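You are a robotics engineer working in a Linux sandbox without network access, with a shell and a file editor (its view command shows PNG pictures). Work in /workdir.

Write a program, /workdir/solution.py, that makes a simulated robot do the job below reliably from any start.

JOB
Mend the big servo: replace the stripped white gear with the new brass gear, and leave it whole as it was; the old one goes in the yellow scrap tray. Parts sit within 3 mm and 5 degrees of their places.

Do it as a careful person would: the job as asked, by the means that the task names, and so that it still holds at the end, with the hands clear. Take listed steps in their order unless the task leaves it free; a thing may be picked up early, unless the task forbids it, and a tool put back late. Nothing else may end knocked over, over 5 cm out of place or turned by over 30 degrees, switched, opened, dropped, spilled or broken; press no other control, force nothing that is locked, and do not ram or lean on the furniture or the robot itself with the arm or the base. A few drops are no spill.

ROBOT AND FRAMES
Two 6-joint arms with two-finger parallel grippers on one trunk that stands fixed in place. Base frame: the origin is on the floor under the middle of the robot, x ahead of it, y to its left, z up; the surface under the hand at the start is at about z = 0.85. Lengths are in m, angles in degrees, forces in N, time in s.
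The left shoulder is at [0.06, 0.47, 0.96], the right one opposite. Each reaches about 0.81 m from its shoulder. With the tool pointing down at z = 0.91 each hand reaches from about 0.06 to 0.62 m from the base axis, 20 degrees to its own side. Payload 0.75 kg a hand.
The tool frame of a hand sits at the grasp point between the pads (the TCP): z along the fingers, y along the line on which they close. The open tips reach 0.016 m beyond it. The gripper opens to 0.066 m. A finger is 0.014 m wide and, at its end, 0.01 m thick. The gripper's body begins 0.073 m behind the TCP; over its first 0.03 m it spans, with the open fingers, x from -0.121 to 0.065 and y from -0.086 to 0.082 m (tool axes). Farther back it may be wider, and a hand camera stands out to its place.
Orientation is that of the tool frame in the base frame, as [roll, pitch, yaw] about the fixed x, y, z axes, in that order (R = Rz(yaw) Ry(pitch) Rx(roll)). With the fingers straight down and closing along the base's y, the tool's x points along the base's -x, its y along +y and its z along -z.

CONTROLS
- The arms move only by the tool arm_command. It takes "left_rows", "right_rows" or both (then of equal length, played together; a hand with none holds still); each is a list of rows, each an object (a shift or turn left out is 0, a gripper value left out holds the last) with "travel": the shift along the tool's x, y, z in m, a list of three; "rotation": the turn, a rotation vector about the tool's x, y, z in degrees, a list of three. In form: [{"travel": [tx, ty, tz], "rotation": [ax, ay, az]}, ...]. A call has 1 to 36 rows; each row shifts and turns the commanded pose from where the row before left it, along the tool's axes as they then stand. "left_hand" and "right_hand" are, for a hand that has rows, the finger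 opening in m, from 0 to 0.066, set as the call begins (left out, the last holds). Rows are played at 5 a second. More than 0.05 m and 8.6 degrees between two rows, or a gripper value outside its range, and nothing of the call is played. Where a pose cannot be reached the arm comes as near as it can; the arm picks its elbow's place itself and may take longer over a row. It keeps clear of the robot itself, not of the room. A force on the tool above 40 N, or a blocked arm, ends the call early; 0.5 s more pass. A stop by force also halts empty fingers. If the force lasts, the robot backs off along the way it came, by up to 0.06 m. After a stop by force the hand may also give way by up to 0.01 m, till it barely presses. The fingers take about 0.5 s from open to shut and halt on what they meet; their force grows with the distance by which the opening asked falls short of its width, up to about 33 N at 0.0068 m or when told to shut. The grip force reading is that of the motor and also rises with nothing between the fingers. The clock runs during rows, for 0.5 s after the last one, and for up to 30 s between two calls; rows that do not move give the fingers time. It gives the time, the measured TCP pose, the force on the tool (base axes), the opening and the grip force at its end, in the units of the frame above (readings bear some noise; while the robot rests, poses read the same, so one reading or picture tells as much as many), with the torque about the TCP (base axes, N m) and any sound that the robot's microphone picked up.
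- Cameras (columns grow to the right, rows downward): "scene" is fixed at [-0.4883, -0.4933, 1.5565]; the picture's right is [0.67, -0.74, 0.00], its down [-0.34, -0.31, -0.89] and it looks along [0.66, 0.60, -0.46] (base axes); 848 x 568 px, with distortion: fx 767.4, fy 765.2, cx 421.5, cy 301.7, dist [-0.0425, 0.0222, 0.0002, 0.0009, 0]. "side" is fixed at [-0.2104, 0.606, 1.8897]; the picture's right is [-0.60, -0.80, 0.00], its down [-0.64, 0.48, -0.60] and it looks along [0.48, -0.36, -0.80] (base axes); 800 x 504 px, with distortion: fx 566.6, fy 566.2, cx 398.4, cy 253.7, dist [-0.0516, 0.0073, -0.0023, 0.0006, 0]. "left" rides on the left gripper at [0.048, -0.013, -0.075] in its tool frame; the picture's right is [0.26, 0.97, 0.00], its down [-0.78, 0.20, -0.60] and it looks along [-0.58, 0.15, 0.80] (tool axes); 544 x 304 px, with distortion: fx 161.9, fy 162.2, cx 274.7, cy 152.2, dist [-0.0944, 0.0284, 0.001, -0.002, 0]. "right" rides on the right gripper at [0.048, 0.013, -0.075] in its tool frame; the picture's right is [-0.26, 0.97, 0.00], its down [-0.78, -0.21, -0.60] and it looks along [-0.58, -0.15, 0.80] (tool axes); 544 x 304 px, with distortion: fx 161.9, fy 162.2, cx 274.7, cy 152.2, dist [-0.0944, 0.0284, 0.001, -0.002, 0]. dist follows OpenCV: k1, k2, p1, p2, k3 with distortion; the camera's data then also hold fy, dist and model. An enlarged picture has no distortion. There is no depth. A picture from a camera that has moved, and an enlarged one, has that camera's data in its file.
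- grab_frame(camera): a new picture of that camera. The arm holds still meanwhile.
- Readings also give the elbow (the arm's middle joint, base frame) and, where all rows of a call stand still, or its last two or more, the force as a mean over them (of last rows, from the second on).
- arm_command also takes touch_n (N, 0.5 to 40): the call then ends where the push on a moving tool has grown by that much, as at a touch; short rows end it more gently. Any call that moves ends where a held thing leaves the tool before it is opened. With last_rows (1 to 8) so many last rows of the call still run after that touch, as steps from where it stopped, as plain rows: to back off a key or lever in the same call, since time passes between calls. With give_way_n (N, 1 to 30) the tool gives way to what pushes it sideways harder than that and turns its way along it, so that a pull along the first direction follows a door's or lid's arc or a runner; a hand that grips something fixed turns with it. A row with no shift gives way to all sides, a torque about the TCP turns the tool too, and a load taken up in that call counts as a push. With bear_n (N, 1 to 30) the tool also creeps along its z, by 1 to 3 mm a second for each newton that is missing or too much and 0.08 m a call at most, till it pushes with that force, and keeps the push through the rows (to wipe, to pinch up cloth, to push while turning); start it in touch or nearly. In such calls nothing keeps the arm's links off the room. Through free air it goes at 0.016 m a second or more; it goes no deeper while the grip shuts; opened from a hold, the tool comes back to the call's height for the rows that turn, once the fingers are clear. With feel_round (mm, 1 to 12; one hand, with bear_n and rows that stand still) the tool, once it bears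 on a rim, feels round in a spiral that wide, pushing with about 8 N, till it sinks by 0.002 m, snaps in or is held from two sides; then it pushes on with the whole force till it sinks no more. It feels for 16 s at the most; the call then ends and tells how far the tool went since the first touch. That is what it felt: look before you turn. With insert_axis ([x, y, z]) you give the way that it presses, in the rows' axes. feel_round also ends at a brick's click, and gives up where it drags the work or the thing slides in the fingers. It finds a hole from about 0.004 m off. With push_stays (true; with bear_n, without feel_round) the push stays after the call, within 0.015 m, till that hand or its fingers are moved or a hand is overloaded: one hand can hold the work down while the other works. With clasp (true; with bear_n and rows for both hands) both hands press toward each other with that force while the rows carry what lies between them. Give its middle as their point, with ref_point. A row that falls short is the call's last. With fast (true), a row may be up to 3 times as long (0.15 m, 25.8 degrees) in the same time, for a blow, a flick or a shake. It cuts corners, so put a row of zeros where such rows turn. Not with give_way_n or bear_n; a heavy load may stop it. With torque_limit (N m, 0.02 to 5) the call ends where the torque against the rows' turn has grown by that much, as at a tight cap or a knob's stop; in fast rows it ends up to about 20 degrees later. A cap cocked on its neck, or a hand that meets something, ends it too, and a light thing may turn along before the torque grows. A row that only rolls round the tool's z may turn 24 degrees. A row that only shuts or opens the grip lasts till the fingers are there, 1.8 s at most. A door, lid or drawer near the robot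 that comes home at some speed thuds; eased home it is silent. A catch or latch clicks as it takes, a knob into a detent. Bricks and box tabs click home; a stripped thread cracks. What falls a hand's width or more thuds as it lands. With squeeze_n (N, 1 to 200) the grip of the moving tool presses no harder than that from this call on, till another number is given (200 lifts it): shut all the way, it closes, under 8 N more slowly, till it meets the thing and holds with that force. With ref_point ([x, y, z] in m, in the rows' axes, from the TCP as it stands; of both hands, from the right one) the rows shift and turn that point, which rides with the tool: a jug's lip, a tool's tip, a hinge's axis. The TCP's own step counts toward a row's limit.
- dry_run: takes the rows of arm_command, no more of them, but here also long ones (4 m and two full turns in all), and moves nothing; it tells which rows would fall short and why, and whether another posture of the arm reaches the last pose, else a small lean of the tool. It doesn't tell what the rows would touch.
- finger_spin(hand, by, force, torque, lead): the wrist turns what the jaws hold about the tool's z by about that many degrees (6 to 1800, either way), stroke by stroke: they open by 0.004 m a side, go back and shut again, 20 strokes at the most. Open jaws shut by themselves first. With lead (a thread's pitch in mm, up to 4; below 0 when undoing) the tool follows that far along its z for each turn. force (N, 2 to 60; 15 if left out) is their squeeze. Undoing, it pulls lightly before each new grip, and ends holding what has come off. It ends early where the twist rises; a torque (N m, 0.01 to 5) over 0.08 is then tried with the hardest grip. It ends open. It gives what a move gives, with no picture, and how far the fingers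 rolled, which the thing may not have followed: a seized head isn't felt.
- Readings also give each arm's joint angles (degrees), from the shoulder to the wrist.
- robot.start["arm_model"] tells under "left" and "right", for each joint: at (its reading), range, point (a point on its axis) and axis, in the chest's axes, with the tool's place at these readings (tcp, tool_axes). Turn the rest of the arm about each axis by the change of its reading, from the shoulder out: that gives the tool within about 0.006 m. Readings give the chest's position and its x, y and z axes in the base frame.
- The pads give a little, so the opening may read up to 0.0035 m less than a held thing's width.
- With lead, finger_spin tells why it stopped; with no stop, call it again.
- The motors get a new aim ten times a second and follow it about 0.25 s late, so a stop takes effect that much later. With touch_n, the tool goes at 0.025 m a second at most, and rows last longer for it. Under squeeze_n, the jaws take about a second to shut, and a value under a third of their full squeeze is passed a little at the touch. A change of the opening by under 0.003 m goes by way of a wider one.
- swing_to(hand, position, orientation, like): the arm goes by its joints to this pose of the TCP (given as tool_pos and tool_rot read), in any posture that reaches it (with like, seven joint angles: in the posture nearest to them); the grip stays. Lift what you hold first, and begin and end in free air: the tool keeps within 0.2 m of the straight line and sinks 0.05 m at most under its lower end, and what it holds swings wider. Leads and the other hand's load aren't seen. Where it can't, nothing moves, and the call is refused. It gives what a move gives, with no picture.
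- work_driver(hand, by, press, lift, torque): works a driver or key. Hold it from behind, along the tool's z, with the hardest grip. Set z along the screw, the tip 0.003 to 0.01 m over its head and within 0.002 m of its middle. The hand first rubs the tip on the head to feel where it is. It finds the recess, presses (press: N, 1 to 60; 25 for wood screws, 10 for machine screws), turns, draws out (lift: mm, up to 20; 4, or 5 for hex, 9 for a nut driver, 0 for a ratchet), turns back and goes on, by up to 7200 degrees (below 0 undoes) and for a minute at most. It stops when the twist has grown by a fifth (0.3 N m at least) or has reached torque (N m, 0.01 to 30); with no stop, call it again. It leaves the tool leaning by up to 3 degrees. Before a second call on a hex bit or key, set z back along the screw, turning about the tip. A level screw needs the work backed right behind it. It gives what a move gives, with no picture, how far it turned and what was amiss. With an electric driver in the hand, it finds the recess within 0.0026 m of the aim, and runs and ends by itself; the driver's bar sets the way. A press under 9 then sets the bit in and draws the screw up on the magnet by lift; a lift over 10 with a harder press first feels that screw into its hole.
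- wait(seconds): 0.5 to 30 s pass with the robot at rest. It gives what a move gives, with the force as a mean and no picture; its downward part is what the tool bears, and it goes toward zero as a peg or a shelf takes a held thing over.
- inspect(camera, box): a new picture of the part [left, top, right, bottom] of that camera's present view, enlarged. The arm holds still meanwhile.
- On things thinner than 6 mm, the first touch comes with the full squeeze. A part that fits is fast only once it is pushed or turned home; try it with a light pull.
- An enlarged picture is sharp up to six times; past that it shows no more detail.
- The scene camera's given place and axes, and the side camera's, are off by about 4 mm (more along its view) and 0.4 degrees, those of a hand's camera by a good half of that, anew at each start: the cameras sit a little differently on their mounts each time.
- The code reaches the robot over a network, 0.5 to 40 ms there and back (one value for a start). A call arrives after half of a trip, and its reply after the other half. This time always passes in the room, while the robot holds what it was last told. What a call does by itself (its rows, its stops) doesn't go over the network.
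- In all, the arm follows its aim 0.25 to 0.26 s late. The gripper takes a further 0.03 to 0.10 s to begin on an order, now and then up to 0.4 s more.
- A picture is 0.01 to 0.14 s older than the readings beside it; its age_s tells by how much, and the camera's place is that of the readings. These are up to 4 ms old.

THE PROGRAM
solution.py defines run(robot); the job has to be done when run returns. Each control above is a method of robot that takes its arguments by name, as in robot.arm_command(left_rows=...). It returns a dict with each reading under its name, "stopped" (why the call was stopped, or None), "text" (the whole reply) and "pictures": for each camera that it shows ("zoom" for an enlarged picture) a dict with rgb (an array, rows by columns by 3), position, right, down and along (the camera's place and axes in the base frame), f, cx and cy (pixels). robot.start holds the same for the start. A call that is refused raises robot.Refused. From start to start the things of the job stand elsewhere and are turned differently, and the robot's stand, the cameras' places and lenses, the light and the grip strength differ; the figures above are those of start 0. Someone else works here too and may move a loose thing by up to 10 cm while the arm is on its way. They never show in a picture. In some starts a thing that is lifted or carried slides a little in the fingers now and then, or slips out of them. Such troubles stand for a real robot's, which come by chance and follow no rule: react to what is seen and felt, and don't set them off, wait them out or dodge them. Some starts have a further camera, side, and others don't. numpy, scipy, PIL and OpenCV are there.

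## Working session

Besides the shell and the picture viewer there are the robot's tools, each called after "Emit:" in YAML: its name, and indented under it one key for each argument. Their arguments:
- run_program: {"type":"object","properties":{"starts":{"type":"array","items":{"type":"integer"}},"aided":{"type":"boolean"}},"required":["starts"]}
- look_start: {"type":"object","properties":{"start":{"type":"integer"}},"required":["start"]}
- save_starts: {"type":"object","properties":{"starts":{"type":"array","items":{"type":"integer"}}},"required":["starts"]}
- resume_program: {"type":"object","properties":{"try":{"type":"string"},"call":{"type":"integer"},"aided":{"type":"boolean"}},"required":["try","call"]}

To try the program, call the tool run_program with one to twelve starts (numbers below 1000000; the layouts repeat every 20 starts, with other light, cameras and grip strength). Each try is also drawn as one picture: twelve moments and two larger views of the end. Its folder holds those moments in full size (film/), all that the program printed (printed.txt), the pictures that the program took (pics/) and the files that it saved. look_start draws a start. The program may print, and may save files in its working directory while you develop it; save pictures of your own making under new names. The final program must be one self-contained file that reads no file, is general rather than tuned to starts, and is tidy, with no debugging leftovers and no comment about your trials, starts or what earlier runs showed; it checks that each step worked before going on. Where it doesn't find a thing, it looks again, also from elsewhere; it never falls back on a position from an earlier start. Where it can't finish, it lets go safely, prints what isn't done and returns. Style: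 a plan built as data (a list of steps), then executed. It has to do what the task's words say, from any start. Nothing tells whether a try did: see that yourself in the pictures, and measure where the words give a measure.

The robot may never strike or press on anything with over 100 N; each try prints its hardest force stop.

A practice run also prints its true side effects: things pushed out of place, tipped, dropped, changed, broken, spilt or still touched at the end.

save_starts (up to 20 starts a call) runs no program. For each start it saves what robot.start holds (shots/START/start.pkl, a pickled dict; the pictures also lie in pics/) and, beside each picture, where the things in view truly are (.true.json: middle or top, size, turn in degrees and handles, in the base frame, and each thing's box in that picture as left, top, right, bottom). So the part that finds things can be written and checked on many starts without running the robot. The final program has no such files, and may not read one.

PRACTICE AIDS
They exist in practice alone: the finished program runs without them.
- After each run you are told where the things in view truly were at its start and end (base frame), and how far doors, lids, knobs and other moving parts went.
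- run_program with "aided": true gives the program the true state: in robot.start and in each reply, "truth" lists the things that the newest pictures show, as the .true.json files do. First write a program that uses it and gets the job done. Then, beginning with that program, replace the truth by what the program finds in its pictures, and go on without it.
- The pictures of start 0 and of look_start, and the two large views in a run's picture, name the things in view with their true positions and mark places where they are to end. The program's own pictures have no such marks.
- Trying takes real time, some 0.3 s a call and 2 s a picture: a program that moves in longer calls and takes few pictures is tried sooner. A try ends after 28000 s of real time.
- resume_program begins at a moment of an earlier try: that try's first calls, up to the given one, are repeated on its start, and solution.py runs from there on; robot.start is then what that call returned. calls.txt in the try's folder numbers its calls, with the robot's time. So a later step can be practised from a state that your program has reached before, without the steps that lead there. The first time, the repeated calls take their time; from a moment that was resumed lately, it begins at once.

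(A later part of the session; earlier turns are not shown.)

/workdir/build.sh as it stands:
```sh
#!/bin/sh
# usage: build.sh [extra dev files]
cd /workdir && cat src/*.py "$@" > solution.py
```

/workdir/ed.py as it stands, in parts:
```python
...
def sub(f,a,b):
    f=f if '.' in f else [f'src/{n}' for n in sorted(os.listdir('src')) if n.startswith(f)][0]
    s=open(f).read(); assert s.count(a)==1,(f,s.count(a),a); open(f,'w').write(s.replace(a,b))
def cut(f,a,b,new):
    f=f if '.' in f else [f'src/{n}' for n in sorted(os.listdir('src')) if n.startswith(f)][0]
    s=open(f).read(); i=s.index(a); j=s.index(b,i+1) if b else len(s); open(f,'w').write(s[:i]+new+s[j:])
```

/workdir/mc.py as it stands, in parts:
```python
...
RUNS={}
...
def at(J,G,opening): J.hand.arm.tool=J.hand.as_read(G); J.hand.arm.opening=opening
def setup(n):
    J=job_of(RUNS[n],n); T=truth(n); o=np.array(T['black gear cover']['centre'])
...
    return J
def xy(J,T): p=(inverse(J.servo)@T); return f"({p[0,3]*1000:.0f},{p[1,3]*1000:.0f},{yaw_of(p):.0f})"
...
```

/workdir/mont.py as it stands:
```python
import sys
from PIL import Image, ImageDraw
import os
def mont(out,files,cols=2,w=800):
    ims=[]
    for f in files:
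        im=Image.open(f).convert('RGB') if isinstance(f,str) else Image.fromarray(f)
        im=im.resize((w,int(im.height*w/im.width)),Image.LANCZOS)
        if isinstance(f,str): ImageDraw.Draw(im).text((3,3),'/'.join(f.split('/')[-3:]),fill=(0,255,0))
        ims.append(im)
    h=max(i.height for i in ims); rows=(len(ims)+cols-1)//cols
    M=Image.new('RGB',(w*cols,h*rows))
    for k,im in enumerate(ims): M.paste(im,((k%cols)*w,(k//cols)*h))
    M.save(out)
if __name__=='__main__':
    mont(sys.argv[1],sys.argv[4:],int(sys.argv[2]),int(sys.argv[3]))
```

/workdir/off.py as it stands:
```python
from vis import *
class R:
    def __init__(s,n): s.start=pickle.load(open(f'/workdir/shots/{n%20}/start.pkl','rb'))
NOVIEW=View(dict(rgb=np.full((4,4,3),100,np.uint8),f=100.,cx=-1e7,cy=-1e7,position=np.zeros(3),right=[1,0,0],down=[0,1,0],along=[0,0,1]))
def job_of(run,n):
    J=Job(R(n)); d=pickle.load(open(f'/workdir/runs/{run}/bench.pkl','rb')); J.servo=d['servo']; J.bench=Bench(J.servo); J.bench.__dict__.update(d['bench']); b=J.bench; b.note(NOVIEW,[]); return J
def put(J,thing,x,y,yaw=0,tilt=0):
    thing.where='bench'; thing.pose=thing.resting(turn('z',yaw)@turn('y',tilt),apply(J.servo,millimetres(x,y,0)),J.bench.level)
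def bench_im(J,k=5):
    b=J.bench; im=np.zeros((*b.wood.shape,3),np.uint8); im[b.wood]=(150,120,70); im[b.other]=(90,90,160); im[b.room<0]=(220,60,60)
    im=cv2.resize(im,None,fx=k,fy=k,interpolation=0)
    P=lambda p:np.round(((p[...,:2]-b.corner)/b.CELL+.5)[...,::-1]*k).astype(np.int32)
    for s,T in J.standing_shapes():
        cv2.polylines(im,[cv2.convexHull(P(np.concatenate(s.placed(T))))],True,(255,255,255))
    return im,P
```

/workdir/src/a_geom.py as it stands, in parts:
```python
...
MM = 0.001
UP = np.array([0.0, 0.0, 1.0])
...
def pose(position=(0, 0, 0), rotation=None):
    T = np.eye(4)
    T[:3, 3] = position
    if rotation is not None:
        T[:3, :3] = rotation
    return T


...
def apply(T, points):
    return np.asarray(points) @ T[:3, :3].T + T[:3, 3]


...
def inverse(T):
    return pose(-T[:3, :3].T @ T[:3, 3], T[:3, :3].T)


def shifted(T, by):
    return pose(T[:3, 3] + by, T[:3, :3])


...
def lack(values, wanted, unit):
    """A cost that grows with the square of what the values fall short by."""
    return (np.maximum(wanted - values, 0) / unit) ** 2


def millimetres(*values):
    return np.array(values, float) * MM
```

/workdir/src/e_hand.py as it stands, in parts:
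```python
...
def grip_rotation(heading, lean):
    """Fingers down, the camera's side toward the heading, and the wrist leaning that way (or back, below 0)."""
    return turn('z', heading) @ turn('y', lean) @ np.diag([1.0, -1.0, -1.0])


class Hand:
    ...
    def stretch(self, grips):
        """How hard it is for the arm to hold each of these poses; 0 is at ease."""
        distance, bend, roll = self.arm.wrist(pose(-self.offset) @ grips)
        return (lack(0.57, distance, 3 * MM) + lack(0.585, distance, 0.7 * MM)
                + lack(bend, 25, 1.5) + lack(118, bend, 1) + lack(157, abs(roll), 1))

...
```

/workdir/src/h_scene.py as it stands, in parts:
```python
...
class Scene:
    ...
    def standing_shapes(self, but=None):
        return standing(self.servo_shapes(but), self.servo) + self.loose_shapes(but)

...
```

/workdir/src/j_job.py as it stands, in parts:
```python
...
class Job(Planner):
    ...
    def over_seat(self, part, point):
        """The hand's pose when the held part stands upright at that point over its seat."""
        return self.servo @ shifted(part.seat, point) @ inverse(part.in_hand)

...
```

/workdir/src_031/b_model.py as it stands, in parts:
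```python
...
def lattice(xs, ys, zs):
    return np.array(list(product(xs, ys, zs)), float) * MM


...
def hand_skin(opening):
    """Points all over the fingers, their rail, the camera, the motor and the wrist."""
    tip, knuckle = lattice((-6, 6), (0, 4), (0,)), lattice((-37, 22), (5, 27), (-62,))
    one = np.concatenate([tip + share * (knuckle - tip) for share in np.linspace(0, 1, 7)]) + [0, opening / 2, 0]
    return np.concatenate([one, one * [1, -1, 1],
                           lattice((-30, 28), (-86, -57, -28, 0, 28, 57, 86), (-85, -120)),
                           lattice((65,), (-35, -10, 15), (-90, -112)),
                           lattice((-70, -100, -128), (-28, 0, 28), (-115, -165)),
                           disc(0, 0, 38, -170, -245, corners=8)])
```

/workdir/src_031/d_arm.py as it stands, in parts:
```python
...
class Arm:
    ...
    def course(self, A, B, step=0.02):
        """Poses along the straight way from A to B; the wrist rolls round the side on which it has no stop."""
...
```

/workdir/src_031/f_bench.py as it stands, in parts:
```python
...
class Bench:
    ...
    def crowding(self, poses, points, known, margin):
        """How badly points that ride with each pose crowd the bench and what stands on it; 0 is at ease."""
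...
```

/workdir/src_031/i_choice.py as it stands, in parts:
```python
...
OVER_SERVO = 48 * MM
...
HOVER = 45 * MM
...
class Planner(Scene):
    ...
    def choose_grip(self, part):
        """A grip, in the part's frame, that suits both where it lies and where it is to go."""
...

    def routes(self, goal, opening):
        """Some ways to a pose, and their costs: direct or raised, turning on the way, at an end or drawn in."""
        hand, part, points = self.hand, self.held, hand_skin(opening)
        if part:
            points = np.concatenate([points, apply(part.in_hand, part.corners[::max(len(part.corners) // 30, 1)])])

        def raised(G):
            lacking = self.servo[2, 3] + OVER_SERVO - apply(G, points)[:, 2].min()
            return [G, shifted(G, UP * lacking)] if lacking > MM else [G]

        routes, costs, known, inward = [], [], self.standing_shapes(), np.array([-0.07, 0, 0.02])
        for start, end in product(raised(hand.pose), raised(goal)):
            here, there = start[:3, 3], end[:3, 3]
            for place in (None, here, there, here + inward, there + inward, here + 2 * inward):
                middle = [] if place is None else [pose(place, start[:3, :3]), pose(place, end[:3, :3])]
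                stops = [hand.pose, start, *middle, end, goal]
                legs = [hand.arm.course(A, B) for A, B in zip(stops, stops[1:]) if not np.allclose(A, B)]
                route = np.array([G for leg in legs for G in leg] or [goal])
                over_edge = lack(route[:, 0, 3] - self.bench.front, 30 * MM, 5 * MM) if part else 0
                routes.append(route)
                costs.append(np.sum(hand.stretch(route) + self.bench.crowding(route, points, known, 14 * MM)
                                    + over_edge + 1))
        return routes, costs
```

```bash
cd /workdir && sed -n 243,262p runs/033_start184/log.txt | cut -c1-220; echo; sed -n 235,290p runs/033_start183/log.txt | cut -c1-220
```

```text
   > choose_grip brass gear t=182
    easiest 4 #156/300
   = [ 0.0 -1.7  7.3] [116.4 116.4 -20.5]
   > travel [ 54.3 -61.6   2.4] h126 l-20 0.0415 t=182
    easiest 3 #0/12
    ~ miss [ 1.4  0.9  4.7] dz-51 sag [ 0.2 -0.4 -0.1 -0.1 -0.2  0.1] w [ 1.0  1.0 -1.0 -1.0  1.0  1.0] F [-11.0, 8.1, -0.9]
   #51 servo 0.98 n254 h0 d [-0.8  4.4  0.4] [-0.7  0.8 -0.6] 
   #52 brass 0.92 n243 h20 d [-0.6 -3.7  0.1] [ 0.1 -1.2  0.8] at [ 55.0 -63.6 -49.8] [ 0.3 -0.6 36.6]
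   > choose_grip brass gear t=184
    easiest 0 #156/300
   = [ 0.0 -1.7  7.3] [116.4 116.4 -20.5]
   ~ miss [ 1.1  0.1  1.9] dz-34 sag [ 0.2 -0.3 -0.1 -0.1 -0.1  0.2] w [ 1.0  1.0  1.0  1.0 -1.0 -1.0] F [1.9, -1.1, 6.9]
   #53 brass 0.94 n319 h25 d [ 0.5 -0.3  0.5] [ 0.0 -0.2  0.2] at [ 55.5 -63.6 -49.4] [ 0.4 -0.7 36.8]
   ~ miss [ 0.7  0.4  9.4] dz-16 sag [ 0.3  0.4  0.0 -0.1 -0.5  0.3] w [ 1.0  1.0  1.0  1.0 -1.0  0.9] F [-4.6, 7.0, 20.7]
   ~ miss [ 1.3  0.0  9.8] dz-9 sag [ 0.4  1.1  0.0 -0.0 -0.7  0.2] w [ 1.0  1.0  1.0  1.0 -1.0  0.9] F [-2.9, 6.3, 31.5]
   push 16.8
   ~ miss [ 1.3  0.0  9.7] dz-10 sag [ 0.4  1.9 -0.0  0.0 -0.7  0.3] w [ 1.0  1.0  1.0  1.0 -1.0  0.9] F [-14.6, 16.4, 32.0]
   push 25.3
   TROUBLE something is in the way of the hand
  ~ miss [-0.1  0.5 -3.6] dz28 sag [ 0.2 -0.6  0.1  0.1 -0.3 -0.1] w [ 1.0 -1.0 -1.0 -1.0  1.0  1.0] F [0.2, 0.4, -9.2]

  > take brass gear t=178
   > choose_grip brass gear t=178
    easiest 81 #52/116
   = [-0.0 -3.2  8.2] [104.1 104.1 -37.9]
   > travel [-43.5 -88.9   2.9] h162 l2 0.0415 t=178
    easiest 7 #0/24
    ~ miss [ 2.8 -3.8  4.8] dz-47 sag [-0.2 -1.5  1.7  0.1 -1.0 -0.2] w [-1.0  1.0 -1.0  1.0  1.0  1.0] F [-18.8, 25.9, -4.7]
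   #52 servo 0.92 n145 h0 d [-0.7  2.2 -4.2] [ 0.0 -0.4  0.3] 
   #53 brass 0.92 n197 h16 d [ 0.6 -1.2  0.4] [ 0.2 -0.2  1.3] at [-49.9 -87.2 -46.5] [ 28.9  36.4  64.6]
   > choose_grip brass gear t=185
    easiest 71 #62/116
   = [ 0.0 -3.2  8.2] [104.1 104.1 -37.9]
   ~ miss [ 1.6 -1.3  2.1] dz-40 sag [-0.1 -1.2  1.4  0.0 -0.4 -0.2] w [ 1.0  1.0  1.0 -1.0 -1.0  1.0] F [4.5, -5.3, 7.1]
   ~ miss [ 0.3  0.5 -0.1] dz-2 sag [-0.1 -1.2  1.3  0.0 -0.4 -0.3] w [ 1.0  1.0 -1.0 -1.0  1.0  1.0] F [-16.0, 23.9, -3.6]
   #54 brass 0.85 n242 h22 d [ 0.5 -0.7  0.7] [-0.8 -0.3 -0.6] at [-48.8 -87.0 -45.9] [ 28.2  35.8  64.2]
   ~ miss [ 1.4 -1.5  7.2] dz-15 sag [-0.1 -1.0  1.8  0.1 -0.8 -0.7] w [ 1.0  1.0  1.0 -1.0 -1.0 -1.0] F [9.5, -14.4, 16.9]
   ~ miss [ 0.9 -1.7  7.0] dz-7 sag [-0.1 -0.7  2.0  0.2 -0.8 -1.1] w [ 1.0  1.0  1.0  0.2 -1.0 -1.0] F [9.6, -15.3, 19.1]
   ~ miss [ 0.6 -1.9  6.9] dz-7 sag [-0.2 -0.4  2.2  0.3 -0.9 -1.5] w [-0.9  1.0  1.0  0.8 -1.0 -1.0] F [5.3, -14.0, 20.7]
   push 12.5
   ~ miss [ 0.4 -1.8  6.9] dz-7 sag [-0.2  0.0  2.2  0.3 -0.8 -1.7] w [-1.0  1.0  1.0  1.0 -1.0 -1.0] F [6.4, -12.1, 21.8]
   push 16.6
   ~ miss [ 0.0 -1.8  7.1] dz-7 sag [-0.3  0.5  2.2  0.3 -0.7 -1.6] w [-1.0  1.0  1.0  1.0 -0.5 -1.0] F [6.9, -15.1, 25.9]
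   push 20.8
   TROUBLE something is in the way of the hand
  ~ miss [ -0.9   1.8 -12.4] dz30 sag [-0.1 -1.9  1.3  0.1 -0.4 -0.2] w [-1.0 -1.0 -1.0 -1.0  1.0  1.0] F [-1.6, 2.1, -9.3]
  > take brass gear t=196
   > choose_grip brass gear t=196
    easiest 121 #74/120
   = [-0.0 -3.2  8.2] [104.1 104.1 -37.9]
   > travel [-41.0 -87.9   2.9] h171 l3 0.0415 t=196
    easiest 35 #0/24
    ~ miss [ 0.7 -2.6  7.8] dz20 sag [-0.1 -1.9  2.1  0.1 -0.8 -0.2] w [ 1.0  1.0 -1.0 -1.0  1.0  1.0] F [-19.0, 29.7, -5.6]
   #55 servo 0.88 n71 h0 d [ 1.1 -0.9  0.6] [ 0.9 -0.0  0.5] 
   #56 brass 0.81 n160 h15 d [-1.0  3.9  1.1] [ 0.6  0.6 -0.4] at [-51.0 -87.4 -42.4] [ 32.5  34.4  75.3]
   #57 brass 0.84 n165 h15 d [-0.7  3.6  0.9] [ 0.6  0.5 -4.0] at [-50.9 -87.4 -42.7] [ 32.7  34.2  75.6]
   > choose_grip brass gear t=198
    easiest 137 #52/116
   = [ 0.0 -3.2  8.2] [104.1 104.1 -37.9]
   ~ miss [-0.6  0.1 -8.0] dz-36 sag [-0.1 -2.5  2.3  0.1 -0.9 -0.4] w [-1.0 -1.0  1.0  1.0 -1.0 -1.0] F [19.5, -28.7, -0.9]
   ~ miss [-0.3 -0.2 -2.9] dz8 sag [-0.1 -2.7  2.4  0.0 -0.9 -0.3] w [-1.0 -1.0  1.0  1.0 -1.0 -1.0] F [18.2, -26.5, -1.0]
   #58 brass 0.87 n235 h21 d [ 2.0 -0.9 -1.6] [-0.8 -0.1 -1.3] at [-50.8 -85.8 -48.1] [ 27.2  36.3  63.2]
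   ~ miss [ 0.3 -2.0  7.7] dz-14 sag [-0.2 -2.4  2.8 -0.0 -1.2 -0.4] w [-1.0 -1.0  1.0  1.0 -1.0 -1.0] F [14.3, -22.2, 4.3]
   ~ miss [ 0.1 -1.7  7.2] dz-8 sag [-0.2 -1.9  2.6  0.0 -1.0 -0.5] w [-1.0  1.0  1.0  0.3 -1.0 -1.0] F [6.3, -12.3, 11.9]
   ~ miss [ 0.0 -1.7  7.2] dz-7 sag [-0.3 -1.4  2.5  0.1 -0.8 -0.6] w [-1.0  1.0 -0.9  0.4  1.0 -1.0] F [-3.2, 0.8, 7.3]
   push 13.1
   ~ miss [-1.3 -1.0  6.6] dz-7 sag [-0.4 -1.0  2.4 -0.0 -0.8 -0.4] w [-1.0  1.0 -1.0  0.4  1.0 -1.0] F [-17.4, 19.0, 4.5]
   push 16.9
   ~ miss [-0.4 -1.0  6.4] dz-7 sag [-0.4 -0.7  2.6 -0.0 -1.1 -0.7] w [-1.0  1.0 -1.0 -1.0  1.0  1.0] F [-17.9, 20.2, 8.1]
   push 20.7
   TROUBLE something is in the way of the hand
  ~ miss [-0.6  2.1 -3.7] dz31 sag [-0.1 -2.7  2.1  0.0 -0.9 -0.2] w [-1.0 -1.0 -1.0 -1.0  1.0  1.0] F [-2.0, 2.6, -9.5]
  > take brass gear t=210
   > choose_grip brass gear t=210
    easiest 165 #83/138
   = [-0.0 -3.2  8.2] [104.1 104.1 -37.9]
   > travel [-43.0 -86.7   2.9] h171 l3 0.0415 t=210
```

```bash
cd /workdir && sed -n 255,300p runs/033_start181/log.txt | cut -c1-200; echo; sed -n 290,313p runs/033_start186/log.txt | cut -c1-220
```

```text
   @held brass gear w25.7 grip [ 0.8 -0.3  1.2] [ 0.4  0.2  0.3] off [  34.8 -102.0  -25.1] [ 1.5  0.8 -3.2] F [-1.5, 2.8, -10.5]
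  > put_on brass gear t=175
   easiest 10 #6/12
   ~ miss [-1.1 -0.4  2.2] dz73 sag [ 0.0 -0.8 -0.1 -0.1 -0.2  0.1] w [-1.0 -1.0  1.0  1.0 -1.0 -1.0] F [12.3, -16.7, 2.5]
   DROP brass gear 8 10 [ 10.3 -31.5  56.3] h88 l-20
   TROUBLE dev drop
  > find brass gear t=181
   > recognise brass gear t=181
    TRUE new brass gear [118.0 -55.0 -42.0] yaw -50.0 tilt 180
    #72 brass 0.84 n158 h-10 d [ 6.1 -4.7 -9.2] [ 1.2  0.6  5.3] at [117.8 -56.5 -59.2] [ 1.3  0.6  4.3]
  > take brass gear t=181
   > choose_grip brass gear t=181
    easiest 234 #153/300
   = [-0.0  3.7 10.4] [-39.0 -39.0 -83.7]
   > travel [118.5 -60.8   0.8] h94 l-49 0.0415 t=181
    easiest 150 #0/12
    ~ miss [-0.9 -0.8  5.3] dz-58 sag [-0.1 -0.4 -0.2 -0.1 -0.1  0.0] w [-1.0  1.0 -1.0  1.0  1.0 -1.0] F [-15.1, 9.7, 0.1]
   #73 servo 0.61 n37 h0 d [-2.3 -4.1  0.9] [ 0.9  1.4 -1.0] 
   #74 servo 0.73 n66 h0 d [ 7.0 -0.4  2.4] [-1.9  2.2 -2.4] 
   #75 brass 0.93 n249 h20 d [ 0.8 -4.0 -2.5] [ 0.3  2.9 -2.1] at [118.8 -53.3 -31.2] [-178.2  -10.1   -3.8]
   > choose_grip brass gear t=186
    easiest 263 #153/300
   = [  0.2   3.7  10.9] [-39.0 -39.0 -83.7]
   ~ miss [-0.7 -1.0  4.8] dz-33 sag [-0.2 -0.0 -0.1  0.3 -0.0 -0.4] w [-1.0  1.0  1.0  1.0 -1.0 -1.0] F [1.6, -1.9, 5.1]
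   ~ miss [-0.7 -1.1  2.9] dz-5 sag [-0.2  0.1 -0.2 -0.0 -0.1 -0.1] w [-1.0  1.0  1.0  1.0 -1.0 -1.0] F [2.8, -3.3, 5.6]
   TRUE big servo leaflet [  31.0  386.0   83.0] yaw -89.0 tilt 0
   #76 brass 0.95 n248 h2 d [-0.5  1.0 -0.4] [-0.5  0.0 -0.1] at [118.4 -54.3 -32.9] [-178.7  -10.2   -3.9]
   ~ miss [ 0.8  0.7  0.1] dz-17 sag [-0.2  0.1 -0.1  0.3 -0.2 -0.3] w [-1.0  1.0  1.0  1.0 -1.0 -1.0] F [3.7, -2.2, 4.8]
   ~ miss [ 0.2  0.7 -1.5] dz-0 sag [-0.2  0.1 -0.1  0.3 -0.0 -0.3] w [ 1.0  1.0  1.0  1.0 -1.0 -1.0] F [3.9, -2.3, 4.1]
   ~ miss [-0.8  0.4 -1.2] dz1 sag [-0.2  0.0 -0.2  0.2 -0.1 -0.2] w [ 1.0  0.7  0.2  0.9  1.0 -1.0] F [-6.6, 5.1, 3.2]
   ~ miss [-1.0  0.4 -1.2] dz1 sag [-0.2 -0.0 -0.3  0.2 -0.2 -0.5] w [ 1.0  0.2 -0.0  0.5  0.4  0.3] F [-7.2, 6.9, 0.6]
   ~ miss [-0.2 -0.6  0.0] dz1 sag [-0.1 -0.1 -0.3 -0.2 -0.2 -0.1] w [ 1.0 -0.0 -0.1  0.5 -0.3 -1.0] F [-0.3, 0.8, -0.2]
   ~ miss [-0.3 -0.2 -0.3] dz-0 sag [-0.1 -0.1 -0.3 -0.4 -0.3  0.2] w [ 1.0 -0.5 -0.1 -1.0 -0.4  1.0] F [-2.5, 1.6, -2.1]
   #77 brass 0.93 n265 h0 d [-0.3  0.6 -0.4] [-0.0 -0.0 -0.0] at [118.2 -54.9 -33.0] [-178.7  -10.3   -3.9]
   #78 brass 0.85 n152 h0 d [ 2.8  0.3 -0.1] [-0.2  0.4 -0.1] at [120.9 -54.9 -33.1] [-178.9  -10.5   -4.6]
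   @held brass gear w24.4 grip [ 2.8 -0.3 -6.1] [ -0.1 150.2  -0.2] off [120.9 -56.0 -33.4] [-178.9  -10.5   -4.6] F [2.4, -1.0, -0.1]
   > lift brass gear t=228
    ~ miss [-0.8  1.2 -7.9] dz35 sag [-0.2 -0.5 -0.5 -0.2 -0.1 -0.1] w [ 1.0 -1.0 -1.0 -1.0  1.0  1.0] F [-0.8, 0.6, -9.4]
   #79 brass 0.92 n164 h0 d [ 0.5 -0.4  0.6] [ 0.3 -0.0  0.1] at [120.6 -53.2  -6.8] [-177.8  -10.9   -3.7]
   @held brass gear w24.4 grip [ 3.1 -0.3 -6.3] [ -0.1 150.0  -0.1] off [120.6 -54.3  -7.1] [-177.8  -10.9   -3.7] F [-0.8, 0.6, -9.4]
  > put_on brass gear t=230
   #80 brass 0.93 n171 h0 d [ 0.1  0.1 -0.4] [-0.0  0.0 -0.0] at [120.7 -53.3  -6.3] [-177.8  -10.9   -3.7]
   @held brass gear w24.4 grip [ 3.1 -0.3 -6.3] [ -0.1 150.0  -0.2] off [120.7 -54.4  -6.6] [-177.8  -10.9   -3.7] F [-0.8, 0.6, -9.4]
   > set_down brass gear t=230
    > choose_spot brass gear t=230
     easiest 59 #568/1446

    easiest 25 #0/24
    ~ miss [-1.2 -0.9 -0.4] dz-2 sag [ 0.0 -0.0 -0.2  0.3 -0.1 -0.1] w [-1.0  1.0 -1.0  1.0  1.0 -1.0] F [-7.8, 15.8, -0.2]
   #66 servo 0.35 n54 h0 d [-2.8  5.7  0.3] [ 0.4  4.0  2.3] 
   #67 servo 0.90 n133 h0 d [ 9.8  2.9  6.1] [-1.1 -0.3  1.2] 
   #68 brass 0.71 n166 h0 d [ 0.7 -5.2 -1.0] [-0.7 -0.1 -0.7] at [-73.5  15.1 -41.4] [88.6  5.5 -4.6]
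   #69 brass 0.76 n155 h0 d [ 0.2 -0.7 -0.2] [ 0.4  0.2 -4.0] at [-73.5  14.3 -36.9] [89.7  5.1 -3.9]
   #70 brass 0.71 n168 h0 d [ 1.1 -5.1 -1.0] [-0.6 -0.1  3.1] at [-73.5  15.1 -41.4] [88.6  5.7 -4.8]
   > choose_grip brass gear t=287
    easiest 156 #50/80
   = [ 0.0 -3.8  8.8] [ 97.5  97.5 -45.5]
   ~ miss [ 0.3 -0.6 -2.7] dz-28 sag [ 0.1 -0.4  0.1  0.3 -0.1  0.0] w [ 1.0  1.0  1.0 -1.0 -1.0  1.0] F [2.5, -3.6, 4.9]
   #71 brass 0.69 n203 h0 d [ 1.9  3.3  2.3] [ 0.6 -0.3  0.6] at [-71.9  12.9 -32.8] [89.4 -4.3  4.9]
   #72 brass 0.67 n201 h0 d [ 2.1  3.2  2.3] [ 0.7 -0.6 -2.5] at [-71.9  12.9 -32.7] [89.4 -5.2  5.5]
   #73 brass 0.61 n175 h0 d [ 1.9  3.4  2.2] [-0.3 -1.9  2.8] at [-71.6  13.0 -32.8] [88.5 -4.2  2.3]
   ~ miss [-0.2  1.0  3.4] dz-9 sag [ 0.2 -0.1  0.1  0.1 -0.5  0.5] w [ 1.0  1.0 -0.5 -1.0 -1.0  1.0] F [-7.8, 15.1, 8.8]
   ~ miss [-0.2  0.6  3.5] dz-3 sag [ 0.1  0.1  0.1  0.2 -0.8  1.0] w [ 1.0  1.0 -0.5 -1.0 -1.0  1.0] F [-9.5, 18.2, 12.3]
   ~ miss [-0.2  0.6  3.5] dz-3 sag [ 0.1  0.3  0.2  0.3 -1.1  1.5] w [-0.1  1.0 -0.5  0.5 -1.0  1.0] F [-5.0, 7.5, 15.3]
   push 13.6
   ~ miss [-0.1  0.7  3.4] dz-3 sag [ 0.1  0.4  0.2  0.3 -1.5  2.0] w [-0.6  1.0 -0.5  0.9 -1.0  1.0] F [-9.9, 19.6, 19.5]
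   push 18.1
   ~ miss [ 0.1  0.7  3.4] dz-3 sag [ 0.1  0.6  0.3  0.4 -1.8  2.4] w [-0.6  1.0 -0.3  0.9 -1.0  1.0] F [-5.7, 10.0, 23.7]
   push 22.5
   TROUBLE something is in the way of the hand
  ~ miss [-0.8  0.2 -4.0] dz31 sag [ 0.1 -0.7  0.1  0.1 -0.2  0.1] w [-0.6 -1.0 -1.0 -1.0  1.0 -1.0] F [-0.5, 0.6, -8.2]
```

```bash
cd /workdir && cp -r src src_033 && cat mc.py ed.py; grep -h -A1 "> put_on brass" runs/03[12]_*/log.txt | head -5; for d in runs/031_* runs/032_*; do grep -m1 "TRUE new brass" $d/log.txt | cut -c1-70; done
```

```text
from off import *
import time,re
_e=easiest; LAST=[0]
def easiest(o,c,limit=np.inf):
    LAST[0]=float(np.min(c)); return _e(o,c,limit)
import off; 
for m in (Planner.choose_grip,): m.__globals__['easiest']=easiest
RUNS={}
for d in sorted(glob.glob('/workdir/runs/0[2-9]*/bench.pkl')):
    r=d.split('/')[-2]
    if int(r[:3])>=25: RUNS[int(r.split('start')[1])%20]=r
def at(J,G,opening): J.hand.arm.tool=J.hand.as_read(G); J.hand.arm.opening=opening
def setup(n):
    J=job_of(RUNS[n],n); T=truth(n); o=np.array(T['black gear cover']['centre'])
    for th,name in ((J.brass,'new brass gear'),(J.tray,'yellow scrap tray')):
        c=(np.array(T[name]['centre'])-o)*1000 if name in T else (-10,-230); put(J,th,c[0],c[1],0)
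    return J
def xy(J,T): p=(inverse(J.servo)@T); return f"({p[0,3]*1000:.0f},{p[1,3]*1000:.0f},{yaw_of(p):.0f})"
def place(J):
    out=[]
    for p in (J.horn,J.cover):
        p.where='hand'; p.in_hand=inverse(p.grip()); at(J,J.over_seat(p,p.way[0]),p.width)
        t=time.time(); s=J.choose_spot(p); c=LAST[0]; t=time.time()-t
        easiest(*J.routes(shifted(s,UP*OVER_BENCH)@p.grip(),p.width))
        out.append(f"{p.name} {xy(J,s)} c{c:.0f} r{LAST[0]:.0f}"); p.where,p.pose='bench',s
    return ' '.join(out)+f' t{t:.1f}'
def moves(J,p,rng,N):
    home=p.pose; res=[]
    while len(res)<N:
        T=shifted(home,rng.uniform(.03,.1)*toward(rng.uniform(0,360)))
        pts=apply(T,p.corners[::max(len(p.corners)//40,1)]); b=J.bench
        if b.at(b.room,pts).min()<.015 or pts[:,0].min()<b.front+.005: continue
        if min(s.gap(U,pts+UP*.002*0).min() for s,U in J.standing_shapes(p) if s.solid)<.012: continue
        p.pose=T
        try: g=J.choose_grip(p); G=p.pose@g; res.append((LAST[0],xy(J,T),J.hand.stretch(G[None])[0]))
        except Trouble: res.append((LAST[0],xy(J,T),-1))
    p.pose=home; return res
if __name__=='__main__':
    rng=np.random.default_rng(0); N=int(sys.argv[1])
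    for n in sorted(RUNS):
        J=setup(n); print(n,'brass',xy(J,J.brass.pose),place(J),flush=True)
        if N:
            J.white.where='tray'
            J.brass.where='servo'
            for p in (J.cover,):
                r=moves(J,p,rng,N); c=np.array([x[0] for x in r]); print('    ',p.name,f'med {np.median(c):.0f} >100:{(c>100).sum()}',[f'{x[0]:.0f}{x[1]}s{x[2]:.0f}' for x in r if x[0]>220][:4]); p.where='servo'
import os; os.chdir('/workdir')
def sub(f,a,b):
    f=f if '.' in f else [f'src/{n}' for n in sorted(os.listdir('src')) if n.startswith(f)][0]
    s=open(f).read(); assert s.count(a)==1,(f,s.count(a),a); open(f,'w').write(s.replace(a,b))
def cut(f,a,b,new):
    f=f if '.' in f else [f'src/{n}' for n in sorted(os.listdir('src')) if n.startswith(f)][0]
    s=open(f).read(); i=s.index(a); j=s.index(b,i+1) if b else len(s); open(f,'w').write(s[:i]+new+s[j:])
  > put_on brass gear t=172
   > travel [-0.3  2.7 56.6] h90 l-20 t=172
--
  > put_on brass gear t=180
   > travel [-0.4  2.8 55.4] h88 l-20 t=180
   TRUE new brass gear [-72.0  42.0 -42.0] yaw -12.0 tilt 0
   TRUE new brass gear [  36.0 -102.0  -42.0] yaw -106.0 tilt 0
   TRUE new brass gear [-59.0 111.0 -40.0] yaw 31.0 tilt 51
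   TRUE new brass gear [ -33.0 -137.0  -42.0] yaw -18.0 tilt 0
   TRUE new brass gear [  96.0 -113.0  -42.0] yaw 8.0 tilt 0
   TRUE new brass gear [-64.0  59.0 -42.0] yaw 157.0 tilt 0
   TRUE new brass gear [ 76.0  99.0 -42.0] yaw 177.0 tilt 0
   TRUE new brass gear [ 83.0  65.0 -42.0] yaw -89.0 tilt 0
   TRUE new brass gear [-77.0 -73.0 -42.0] yaw -19.0 tilt 0
   TRUE new brass gear [ -36.0 -118.0  -42.0] yaw 143.0 tilt 0
   TRUE new brass gear [  73.0 -154.0  -42.0] yaw 38.0 tilt 0
   TRUE new brass gear [ 88.0  70.0 -42.0] yaw 109.0 tilt 0
   TRUE new brass gear [-64.0  59.0 -42.0] yaw 157.0 tilt 0
   TRUE new brass gear [ 88.0  70.0 -42.0] yaw 109.0 tilt 0
   TRUE new brass gear [ 82.0  29.0 -42.0] yaw 131.0 tilt 0
   TRUE new brass gear [ -24.0 -130.0  -42.0] yaw 19.0 tilt 0
   TRUE new brass gear [-88.0 134.0 -42.0] yaw -158.0 tilt 0
   TRUE new brass gear [-51.0   5.0 -42.0] yaw 18.0 tilt 0
   TRUE new brass gear [ -13.0 -137.0  -42.0] yaw -93.0 tilt 0
   TRUE new brass gear [-57.0 -90.0 -42.0] yaw -56.0 tilt 0
   TRUE new brass gear [-75.0  45.0 -42.0] yaw -133.0 tilt 0
   TRUE new brass gear [102.0  46.0 -42.0] yaw 54.0 tilt 0
   TRUE new brass gear [ -36.0 -118.0  -42.0] yaw 143.0 tilt 0
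   TRUE new brass gear [ -24.0 -130.0  -42.0] yaw 19.0 tilt 0
```

```bash
cd /workdir && cat > /tmp/e1.py <<'E'
import sys; sys.path.insert(0,'/workdir')
from ed import *
sub('b_model','''                           lattice((-30, 28), (-86, -57, -28, 0, 28, 57, 86), (-85, -120)),
                           lattice((65,), (-35, -10, 15), (-90, -112)),
''','''                           lattice((-30, -1, 28), np.linspace(-86, 86, 9), (-85,)),
                           lattice((-30, 28), np.linspace(-86, 86, 7), (-120,)),
                           lattice((46, 65), np.linspace(-35, 15, 4), (-88, -112)),
''')
cut('i_choice','    def routes(self, goal, opening):',None,'''    def routes(self, goal, opening):
        """Some ways to a pose, and their costs: direct or raised, turning on the way, at an end or drawn in.

        A part is best carried low and away from the bench's edge, in case it falls.
        """
        hand, part, points = self.hand, self.held, hand_skin(opening)
        if part:
            points = np.concatenate([points, apply(part.in_hand, part.corners[::max(len(part.corners) // 30, 1)])])

        def raised(G):
            lacking = self.servo[2, 3] + OVER_SERVO - apply(G, points)[:, 2].min()
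            return [G, shifted(G, UP * lacking)] if lacking > MM else [G]

        routes, costs, known, inward = [], [], self.standing_shapes(), np.array([-0.07, 0, 0.02])
        for start, end in product(raised(hand.pose), raised(goal)):
            here, there, first, last = start[:3, 3], end[:3, 3], start[:3, :3], end[:3, :3]
            ways = [[start], [pose(hand.pose[:3, 3], last), pose(here, last)]]
            ways += [[start, pose(place, first), pose(place, last)]
                     for place in (here, there, here + inward, there + inward, here + 2 * inward)]
            for way in ways:
                stops = [hand.pose, *way, end, goal]
                legs = [hand.arm.course(A, B) for A, B in zip(stops, stops[1:]) if not np.allclose(A, B)]
                route = np.array([G for leg in legs for G in leg] or [goal])
                cost = hand.stretch(route) + self.bench.crowding(route, points, known, 14 * MM) + 1
                if part:
                    cost += lack(route[:, 0, 3] - self.bench.front, 30 * MM, 5 * MM)
                    cost += lack(self.bench.level + HOVER, route[:, 2, 3], 35 * MM)
                routes.append(route)
                costs.append(cost.sum())
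        return routes, costs
''')
E
python3 /tmp/e1.py && ./build.sh && head -20 vis.py && cat > /tmp/r1.py <<'E'
import sys; sys.path.insert(0,'/workdir')
from mc import *
for n in sorted(RUNS):
    J=setup(n); place(J); J.white.where='tray'; p=J.brass
    at(J,shifted(J.servo@pose(millimetres(-10,-230,0),grip_rotation(120,30)),0*UP),0.04)
    try: g=J.choose_grip(p)
    except Trouble: print(n,'no grip'); continue
    G=shifted(p.pose@g,UP*.035); p.where='hand'; p.in_hand=inverse(g); at(J,G,p.width)
    t=time.time(); R,C=J.routes(J.over_seat(p,p.way[0]),p.width); t=time.time()-t; k=int(np.argmin(C)); r=R[k]
    z=(r[:,2,3]-J.bench.level)*1000
    print(n,xy(J,p.pose),f'#{k}/{len(R)} way{k%7} cost {C[k]:.0f} steps {len(r)} high {(z>70).sum()} t{t:.1f}')
E
python3 /tmp/r1.py
```

```text
import pickle,glob,json,sys,os
for f in sorted(glob.glob('/workdir/src/*.py')): exec(open(f).read())
from mont import mont
np.set_printoptions(precision=2,suppress=True,linewidth=200,sign=' ',floatmode='fixed')
def desc(T): return f"{T[:3,3]*1000} {np.degrees(to_rotvec(T[:3,:3]))}"
def truth(n):
    T={}
    for f in glob.glob(f'/workdir/shots/{n%20}/pics/*.true.json'): T.update({t['name']:t for t in json.load(open(f))['things']})
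    return T
def fits(run,ns=None,keep=None):
    out={}; png=None
    with open(sorted(glob.glob(f'/workdir/runs/{run}/fits.pkl'))[-1],'rb') as f:
        while True:
            try: d=pickle.load(f)
            except EOFError: return out
            if d['png'] is not None: png=d['png']
            if ns is not None and d['n']>max(ns): return out
            if (ns is None or d['n'] in ns) and (keep is None or keep(d)):
                P=d['place']; d['rgb']=cv2.imdecode(png,1)
                d['view']=View(dict(rgb=d['rgb'],f=d['f'],cx=d['centre'][0],cy=d['centre'][1],position=P[:3,3],right=P[:3,0],down=P[:3,1],along=P[:3,2])); out[d['n']]=d
0 (-72,42,60) #0/14 way0 cost 33 steps 16 high 9 t0.4
1 (36,-102,48) #8/14 way1 cost 45 steps 22 high 9 t0.3
2 (-59,111,120) #3/14 way3 cost 128 steps 35 high 32 t0.7
3 (-33,-137,36) #7/14 way0 cost 46 steps 13 high 12 t0.3
4 (96,-113,60) #7/14 way0 cost 86 steps 23 high 22 t0.5
5 (-64,59,72) #0/14 way0 cost 36 steps 17 high 10 t0.5
6 (76,99,-180) #0/14 way0 cost 79 steps 39 high 23 t0.8
7 (83,65,0) #0/14 way0 cost 13 steps 6 high 4 t0.2
8 (-77,-73,36) #8/14 way1 cost 43 steps 20 high 9 t0.3
9 (-36,-118,24) #7/14 way0 cost 39 steps 11 high 10 t0.3
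10 (73,-154,36) #7/14 way0 cost 46 steps 13 high 12 t0.4
11 (88,70,120) #0/14 way0 cost 52 steps 26 high 15 t0.6
12 (82,29,72) #0/14 way0 cost 49 steps 17 high 10 t0.5
13 (-24,-130,12) #7/14 way0 cost 39 steps 11 high 10 t0.3
14 (-88,134,168) #0/14 way0 cost 70 steps 34 high 20 t0.6
15 (-51,5,72) #7/14 way0 cost 77 steps 21 high 20 t0.4
16 (-13,-137,36) #7/14 way0 cost 49 steps 14 high 13 t0.3
17 (-57,-90,24) #7/14 way0 cost 33 steps 10 high 9 t0.3
18 (-75,45,60) #0/14 way0 cost 33 steps 16 high 9 t0.4
19 (102,46,48) #0/14 way0 cost 23 steps 11 high 7 t0.3
```

```bash
cd /workdir && for f in runs/02[6-9]_*/log.txt runs/03*/log.txt; do if grep -q "left the tool\|left the fingers" $f; then echo "== $f"; grep -n "STOPPED\|has left the fingers" $f | cut -c1-120; grep -m1 -A400 "STOPPED\|has left the fingers" $f | grep -m1 "TRUE .*\(brass\|horn\|cover\|white\)"; tail -1 $(dirname $f)/printed.txt | cut -c1-100; fi; done
```

```text
== runs/027_start115/log.txt
258:   TROUBLE the brass gear has left the fingers
259:  STOPPED stopped in row 2 (left hand): the held thing left the tool; the commanded pose is now the measured one
306:    STOPPED stopped in row 9 (left hand): the held thing left the tool; the commanded pose is now the measured one
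    TRUE new brass gear [-48.0 -14.0 -38.0] yaw 136.0 tilt 161
Stopped: the brass gear could not be brought to the servo. Not done: fit the brass gear; put the cov
== runs/027_start133/log.txt
234:    STOPPED stopped in row 1 (left hand): the held thing left the tool; the commanded pose is now the measured one
   TRUE new brass gear [ 0.0  1.0  8.0] yaw -18.0 tilt 0
The servo is mended.
== runs/030_start148/log.txt
691:     STOPPED stopped in row 8 (left hand): the held thing left the tool; the commanded pose is now the measured one
    TRUE new brass gear [-226.0   59.0 -846.0] yaw 69.0 tilt 180
Stopped: the brass gear was not found. Not done: fit the brass gear; put the cover back; put the hor
== runs/031_start170/log.txt
231:   TROUBLE the brass gear has left the fingers
232:  STOPPED stopped in row 2 (left hand): the held thing left the tool; the commanded pose is now the measured one
    TRUE new brass gear [  72.0 -152.0  -42.0] yaw 32.0 tilt 0
The servo is mended.
== runs/032_start165/log.txt
211:   TROUBLE the brass gear has left the fingers
212:  STOPPED stopped in row 2 (left hand): the held thing left the tool; the commanded pose is now the measured one
245:   TROUBLE the brass gear has left the fingers
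246:  STOPPED stopped in row 2 (left hand): the held thing left the tool; the commanded pose is now the measured one
    TRUE new brass gear [-64.0  60.0 -41.0] yaw -172.0 tilt 43
The servo is mended.
== runs/032_start171/log.txt
227:    STOPPED stopped in row 20 (left hand): the held thing left the tool; the commanded pose is now the measured one
    TRUE new brass gear [ 61.0  40.0 -37.0] yaw 48.0 tilt 90
Also, something is in the way of the hand.
== runs/033_start183/log.txt
223:   STOPPED stopped in row 9 (left hand): the held thing left the tool; the commanded pose is now the measured one
    TRUE new brass gear [-44.0 -87.0 -41.0] yaw -28.0 tilt 43
The servo is mended.
```

```bash
cd /workdir && sed -n 190,275p runs/032_start165/log.txt | cut -c1-200
```

```text
   > choose_grip brass gear t=141
    easiest 3 #226/300
   = [-0.0 -1.7  7.3] [116.4 116.4 -20.5]
   > travel [-62.2  59.5   2.3] h169 l-20 0.0415 t=141
    easiest 18 #6/24
    ~ miss [ 0.6 -1.0  9.0] dz-3 sag [ 0.1 -0.8 -0.0 -0.0  0.1  0.4] w [-1.0  1.0  1.0 -1.0 -1.0  1.0] F [1.0, -1.6, 7.4]
   #37 servo 0.84 n149 h0 d [ 0.6  1.0 -0.4] [-0.6 -1.0  0.0] 
   #38 brass 0.95 n203 h16 d [-1.0  1.4  1.6] [ 1.3  0.2  0.0] at [-65.4  59.1 -48.4] [  0.8   0.8  79.0]
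   > choose_grip brass gear t=149
    easiest 0 #156/300
   = [ 0.0 -1.7  7.3] [116.4 116.4 -20.5]
   ~ miss [ 1.1 -0.4  3.7] dz-39 sag [ 0.1 -0.5 -0.0  0.2  0.2 -0.1] w [-1.0  1.0  1.0 -1.0 -1.0  1.0] F [1.2, -1.1, 6.8]
   #39 brass 0.85 n252 h22 d [ 0.6 -1.2  0.5] [-0.0 -0.5  0.4] at [-64.1  59.5 -49.4] [  1.1   0.4  79.3]
   ~ miss [-0.5 -0.5  1.8] dz-19 sag [ 0.1 -0.3 -0.0 -0.1 -0.0 -0.0] w [ 1.0  1.0  1.0 -1.0 -1.0  1.0] F [1.8, -1.2, 7.9]
   ~ miss [-0.5 -0.1  0.0] dz-2 sag [ 0.0 -0.3  0.0 -0.0 -0.2  0.0] w [ 1.0  1.0  1.0 -1.0 -1.0  1.0] F [0.8, -0.5, 6.9]
   #40 brass 0.87 n308 h26 d [ 0.0 -0.3 -0.0] [ 0.1 -0.0  0.1] at [-63.8  59.4 -49.9] [  1.2   0.5  79.4]
   #41 brass 0.89 n247 h24 d [ 0.1 -0.4 -0.3] [-0.0 -0.5  0.4] at [-63.4  59.5 -50.2] [ 1.6 -0.0 79.8]
   @held brass gear w25.8 grip [ 0.7 -0.4 -0.2] [ 0.6  0.0  0.6] off [-63.4  58.4 -50.5] [ 1.6 -0.0 79.8] F [-0.3, -0.1, 7.7]
   > lift brass gear t=156
    ~ miss [-0.1 -0.1 -2.9] dz35 sag [ 0.0 -0.6  0.1 -0.0 -0.2 -0.1] w [ 1.0 -1.0 -1.0  1.0  1.0 -1.0] F [0.1, 0.2, -11.6]
   @held brass gear w0.4 grip [ 0.7 -0.4 -0.2] [ 0.6  0.0  0.6] off [-63.6  58.4 -18.0] [  1.9   0.2  80.0] F [0.1, 0.2, -11.6]
   TROUBLE the brass gear has left the fingers
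  STOPPED stopped in row 2 (left hand): the held thing left the tool; the commanded pose is now the measured one
  > find brass gear t=159
   > recognise brass gear t=159
    TRUE new brass gear [-64.0  60.0 -41.0] yaw -172.0 tilt 43
    #42 brass 0.27 n63 h-11 d [-2.2 -5.3 -1.2] [-5.5  4.3  0.6] at [-60.5  55.8 -51.2] [-7.6 -0.2 80.5]
    #43 brass 0.26 n60 h-13 d [-2.8 -5.3 -1.3] [-6.2  6.3 -3.3] at [-60.3  55.5 -51.3] [-9.6  0.6 80.5]
    #44 brass 0.23 n52 h-13 d [-2.7 -5.2 -1.4] [-4.9  8.3 -6.9] at [-60.9  55.0 -51.4] [-9.5  3.8 69.0]
    #45 brass 0.91 n172 h2 d [ 1.4 -2.0 -0.4] [-0.4 -2.4  2.5] at [-68.1  64.2 -47.5] [ 43.0  12.2  39.8]
    #46 brass 0.91 n170 h2 d [ 2.3 -2.0 -0.3] [-1.6 -9.2  7.3] at [-68.2  64.2 -47.4] [ 44.6   7.8  51.1]
    #47 brass 0.91 n168 h1 d [ 0.4 -2.0 -0.4] [-0.5  4.5 -2.3] at [-68.1  64.2 -47.5] [ 41.1  16.5  28.4]
    #48 brass 0.92 n175 h2 d [ 3.2 -2.2 -0.0] [ -2.6 -16.0  -0.1] at [-68.2  64.2 -47.4] [ 44.6   7.9  51.1]
  > take brass gear t=159
   > choose_grip brass gear t=159
    easiest 31 #52/116
   = [-0.0 -3.2  8.2] [104.1 104.1 -37.9]
   > travel [-63.2  58.0   2.8] h130 l4 0.0415 t=159
    easiest 9 #0/24
    ~ miss [ 0.5 -0.6  1.8] dz9 sag [ 0.1 -0.5  0.1 -0.2 -0.1  0.1] w [ 1.0  1.0 -1.0 -1.0  1.0 -1.0] F [-12.4, 8.4, -3.0]
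   #49 servo 0.91 n179 h0 d [-3.8 -2.5 -2.8] [-0.3  0.3 -0.2] 
   #50 brass 0.92 n242 h21 d [ 0.2  0.1  0.0] [ 0.2 -0.0 -0.1] at [-68.1  64.3 -45.8] [ 43.1  12.4  39.7]
   > choose_grip brass gear t=167
    easiest 29 #61/116
   = [ 0.0 -3.2  8.2] [104.1 104.1 -37.9]
   ~ miss [ 0.6 -1.1  1.1] dz-35 sag [-0.0 -0.3 -0.0 -0.2  0.2 -0.0] w [ 1.0  1.0  1.0  1.0 -1.0  1.0] F [2.7, -1.0, 6.8]
   #51 brass 0.97 n302 h25 d [ 0.7 -0.5  1.0] [-0.1  0.0  0.3] at [-66.9  64.0 -45.5] [ 43.1  12.2  40.0]
   ~ miss [-0.6 -1.0  0.7] dz-16 sag [-0.1 -0.2 -0.0 -0.3  0.2  0.0] w [-1.0  1.0  1.0  1.0 -1.0  1.0] F [2.0, -1.6, 6.4]
   ~ miss [-0.0  0.5  0.1] dz-1 sag [ 0.0 -0.2 -0.1 -0.3  0.3  0.1] w [-1.0  1.0  1.0 -1.0 -1.0  1.0] F [2.5, -2.2, 6.8]
   #52 brass 0.94 n307 h12 d [ 0.2  0.3  0.1] [-0.0 -0.0  0.2] at [-66.9  64.2 -45.6] [ 43.1  12.1  40.1]
   #53 brass 0.93 n201 h12 d [ 1.0 -0.2 -0.4] [-0.2 -0.4  0.7] at [-66.3  65.0 -46.2] [ 43.2  11.5  40.6]
   @held brass gear w25.6 grip [-1.7 -0.3  0.1] [  0.5 -19.7   0.4] off [-66.3  63.9 -46.5] [ 43.2  11.5  40.6] F [0.9, -1.1, 7.2]
   > lift brass gear t=175
    ~ miss [-0.5  1.7 -4.4] dz35 sag [ 0.1 -0.7  0.0 -0.3 -0.0  0.1] w [-1.0 -1.0 -1.0  1.0  1.0 -1.0] F [-0.4, -0.4, -10.3]
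   @held brass gear w0.0 grip [-1.7 -0.3  0.1] [  0.5 -19.7   0.4] off [-67.2  65.8 -15.4] [ 44.1  12.2  40.6] F [-0.4, -0.4, -10.3]
   TROUBLE the brass gear has left the fingers
  STOPPED stopped in row 2 (left hand): the held thing left the tool; the commanded pose is now the measured one
  ~ miss [-0.1  0.8 -1.3] dz5 sag [ 0.1 -0.7 -0.2 -0.2  0.2  0.1] w [-1.0 -1.0 -1.0  1.0  1.0 -1.0] F [0.7, 1.2, -9.6]
  > find brass gear t=179
   > recognise brass gear t=179
    TRUE new brass gear [-77.0  67.0 -41.0] yaw -158.0 tilt 43
    #54 brass 0.57 n103 h-13 d [-0.4 -0.5 -1.5] [-0.2  2.3  1.1] at [-79.9  68.0 -51.5] [-1.0  2.1 43.8]
    #55 brass 0.61 n109 h-13 d [-0.4 -0.6 -1.8] [-0.3  2.3 -3.1] at [-79.8  67.9 -51.8] [-1.2  2.0 43.7]
    #56 brass 0.45 n99 h-15 d [-0.8 -1.7 -3.3] [-4.2 -2.2 -0.3] at [-79.4  66.8 -53.3] [-3.3 -3.5 38.5]
    #57 brass 0.90 n175 h15 d [-1.3 -0.7 -0.7] [-2.6  6.4  1.3] at [-73.7  63.4 -46.9] [  24.6  -46.7 -128.4]
    #58 brass 0.93 n173 h15 d [ 0.1 -0.7 -0.8] [-2.4 -0.1  5.9] at [-73.7  63.5 -46.9] [  18.9  -46.9 -117.4]
    #59 brass 0.93 n178 h14 d [-2.6 -1.0 -0.6] [-4.4 12.7 -3.3] at [-73.7  63.4 -47.0] [  30.6  -45.8 -139.5]
    #60 brass 0.90 n175 h15 d [ 1.5 -0.7 -0.7] [-2.7 -6.9 -1.4] at [-73.7  63.5 -46.8] [  18.9  -47.0 -117.4]
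  > take brass gear t=179
   > choose_grip brass gear t=179
    easiest 69 #70/156
   = [-0.0 -1.7  7.3] [116.4 116.4 -20.5]
   > travel [-78.3  67.5   3.3] h-44 l21 0.0415 t=179
    easiest 405 #21/24
    ~ miss [ 1.1 -0.8  3.8] dz7 sag [ 0.1 -0.3 -0.2 -0.4  0.4  0.3] w [-1.0  1.0  1.0  1.0 -1.0 -1.0] F [1.7, -0.2, 5.4]
   #61 servo 0.84 n208 h0 d [ 6.0  6.3  2.1] [ 0.5 -0.5  0.6] 
   #62 brass 0.96 n297 h23 d [-0.2 -0.1 -0.2] [ 0.2  0.1 -0.3] at [-73.6  63.6 -46.2] [  25.1  -46.7 -128.6]
   > choose_grip brass gear t=197
    easiest 18 #80/156
   = [ 0.0 -1.7  7.3] [116.4 116.4 -20.5]
   ~ miss [ 0.6 -1.6  2.3] dz-31 sag [ 0.0 -0.1 -0.1 -0.5  0.4  0.4] w [-1.0  1.0  1.0  1.0 -1.0 -1.0] F [0.7, -1.8, 7.6]
   ~ miss [-0.2  0.5 -0.9] dz-2 sag [ 0.2 -0.2 -0.2 -0.8  0.4  0.7] w [-1.0  1.0  1.0 -1.0 -1.0 -0.6] F [-5.3, 1.6, 1.9]
   #63 brass 0.93 n365 h29 d [-1.3  0.0 -0.3] [ 0.1  0.2  0.2] at [-72.5  64.4 -46.1] [  25.2  -46.7 -128.4]
   ~ miss [ 0.5 -0.1  1.1] dz-14 sag [ 0.1 -0.1 -0.2 -0.6  0.5  0.5] w [-1.0  1.0  1.0  1.0 -1.0 -1.0] F [1.7, -0.5, 7.4]
   #64 brass 0.89 n361 h30 d [-0.3  0.1 -0.0] [-0.4  0.2  0.1] at [-72.2  64.6 -46.0] [  25.2  -46.1 -128.3]
   ~ miss [-0.2  0.2 -0.1] dz-0 sag [ 0.1 -0.1 -0.2 -0.5  0.5  0.3] w [-1.0  1.0 -1.0 -1.0  1.0  1.0] F [-11.3, 6.1, 0.1]
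```

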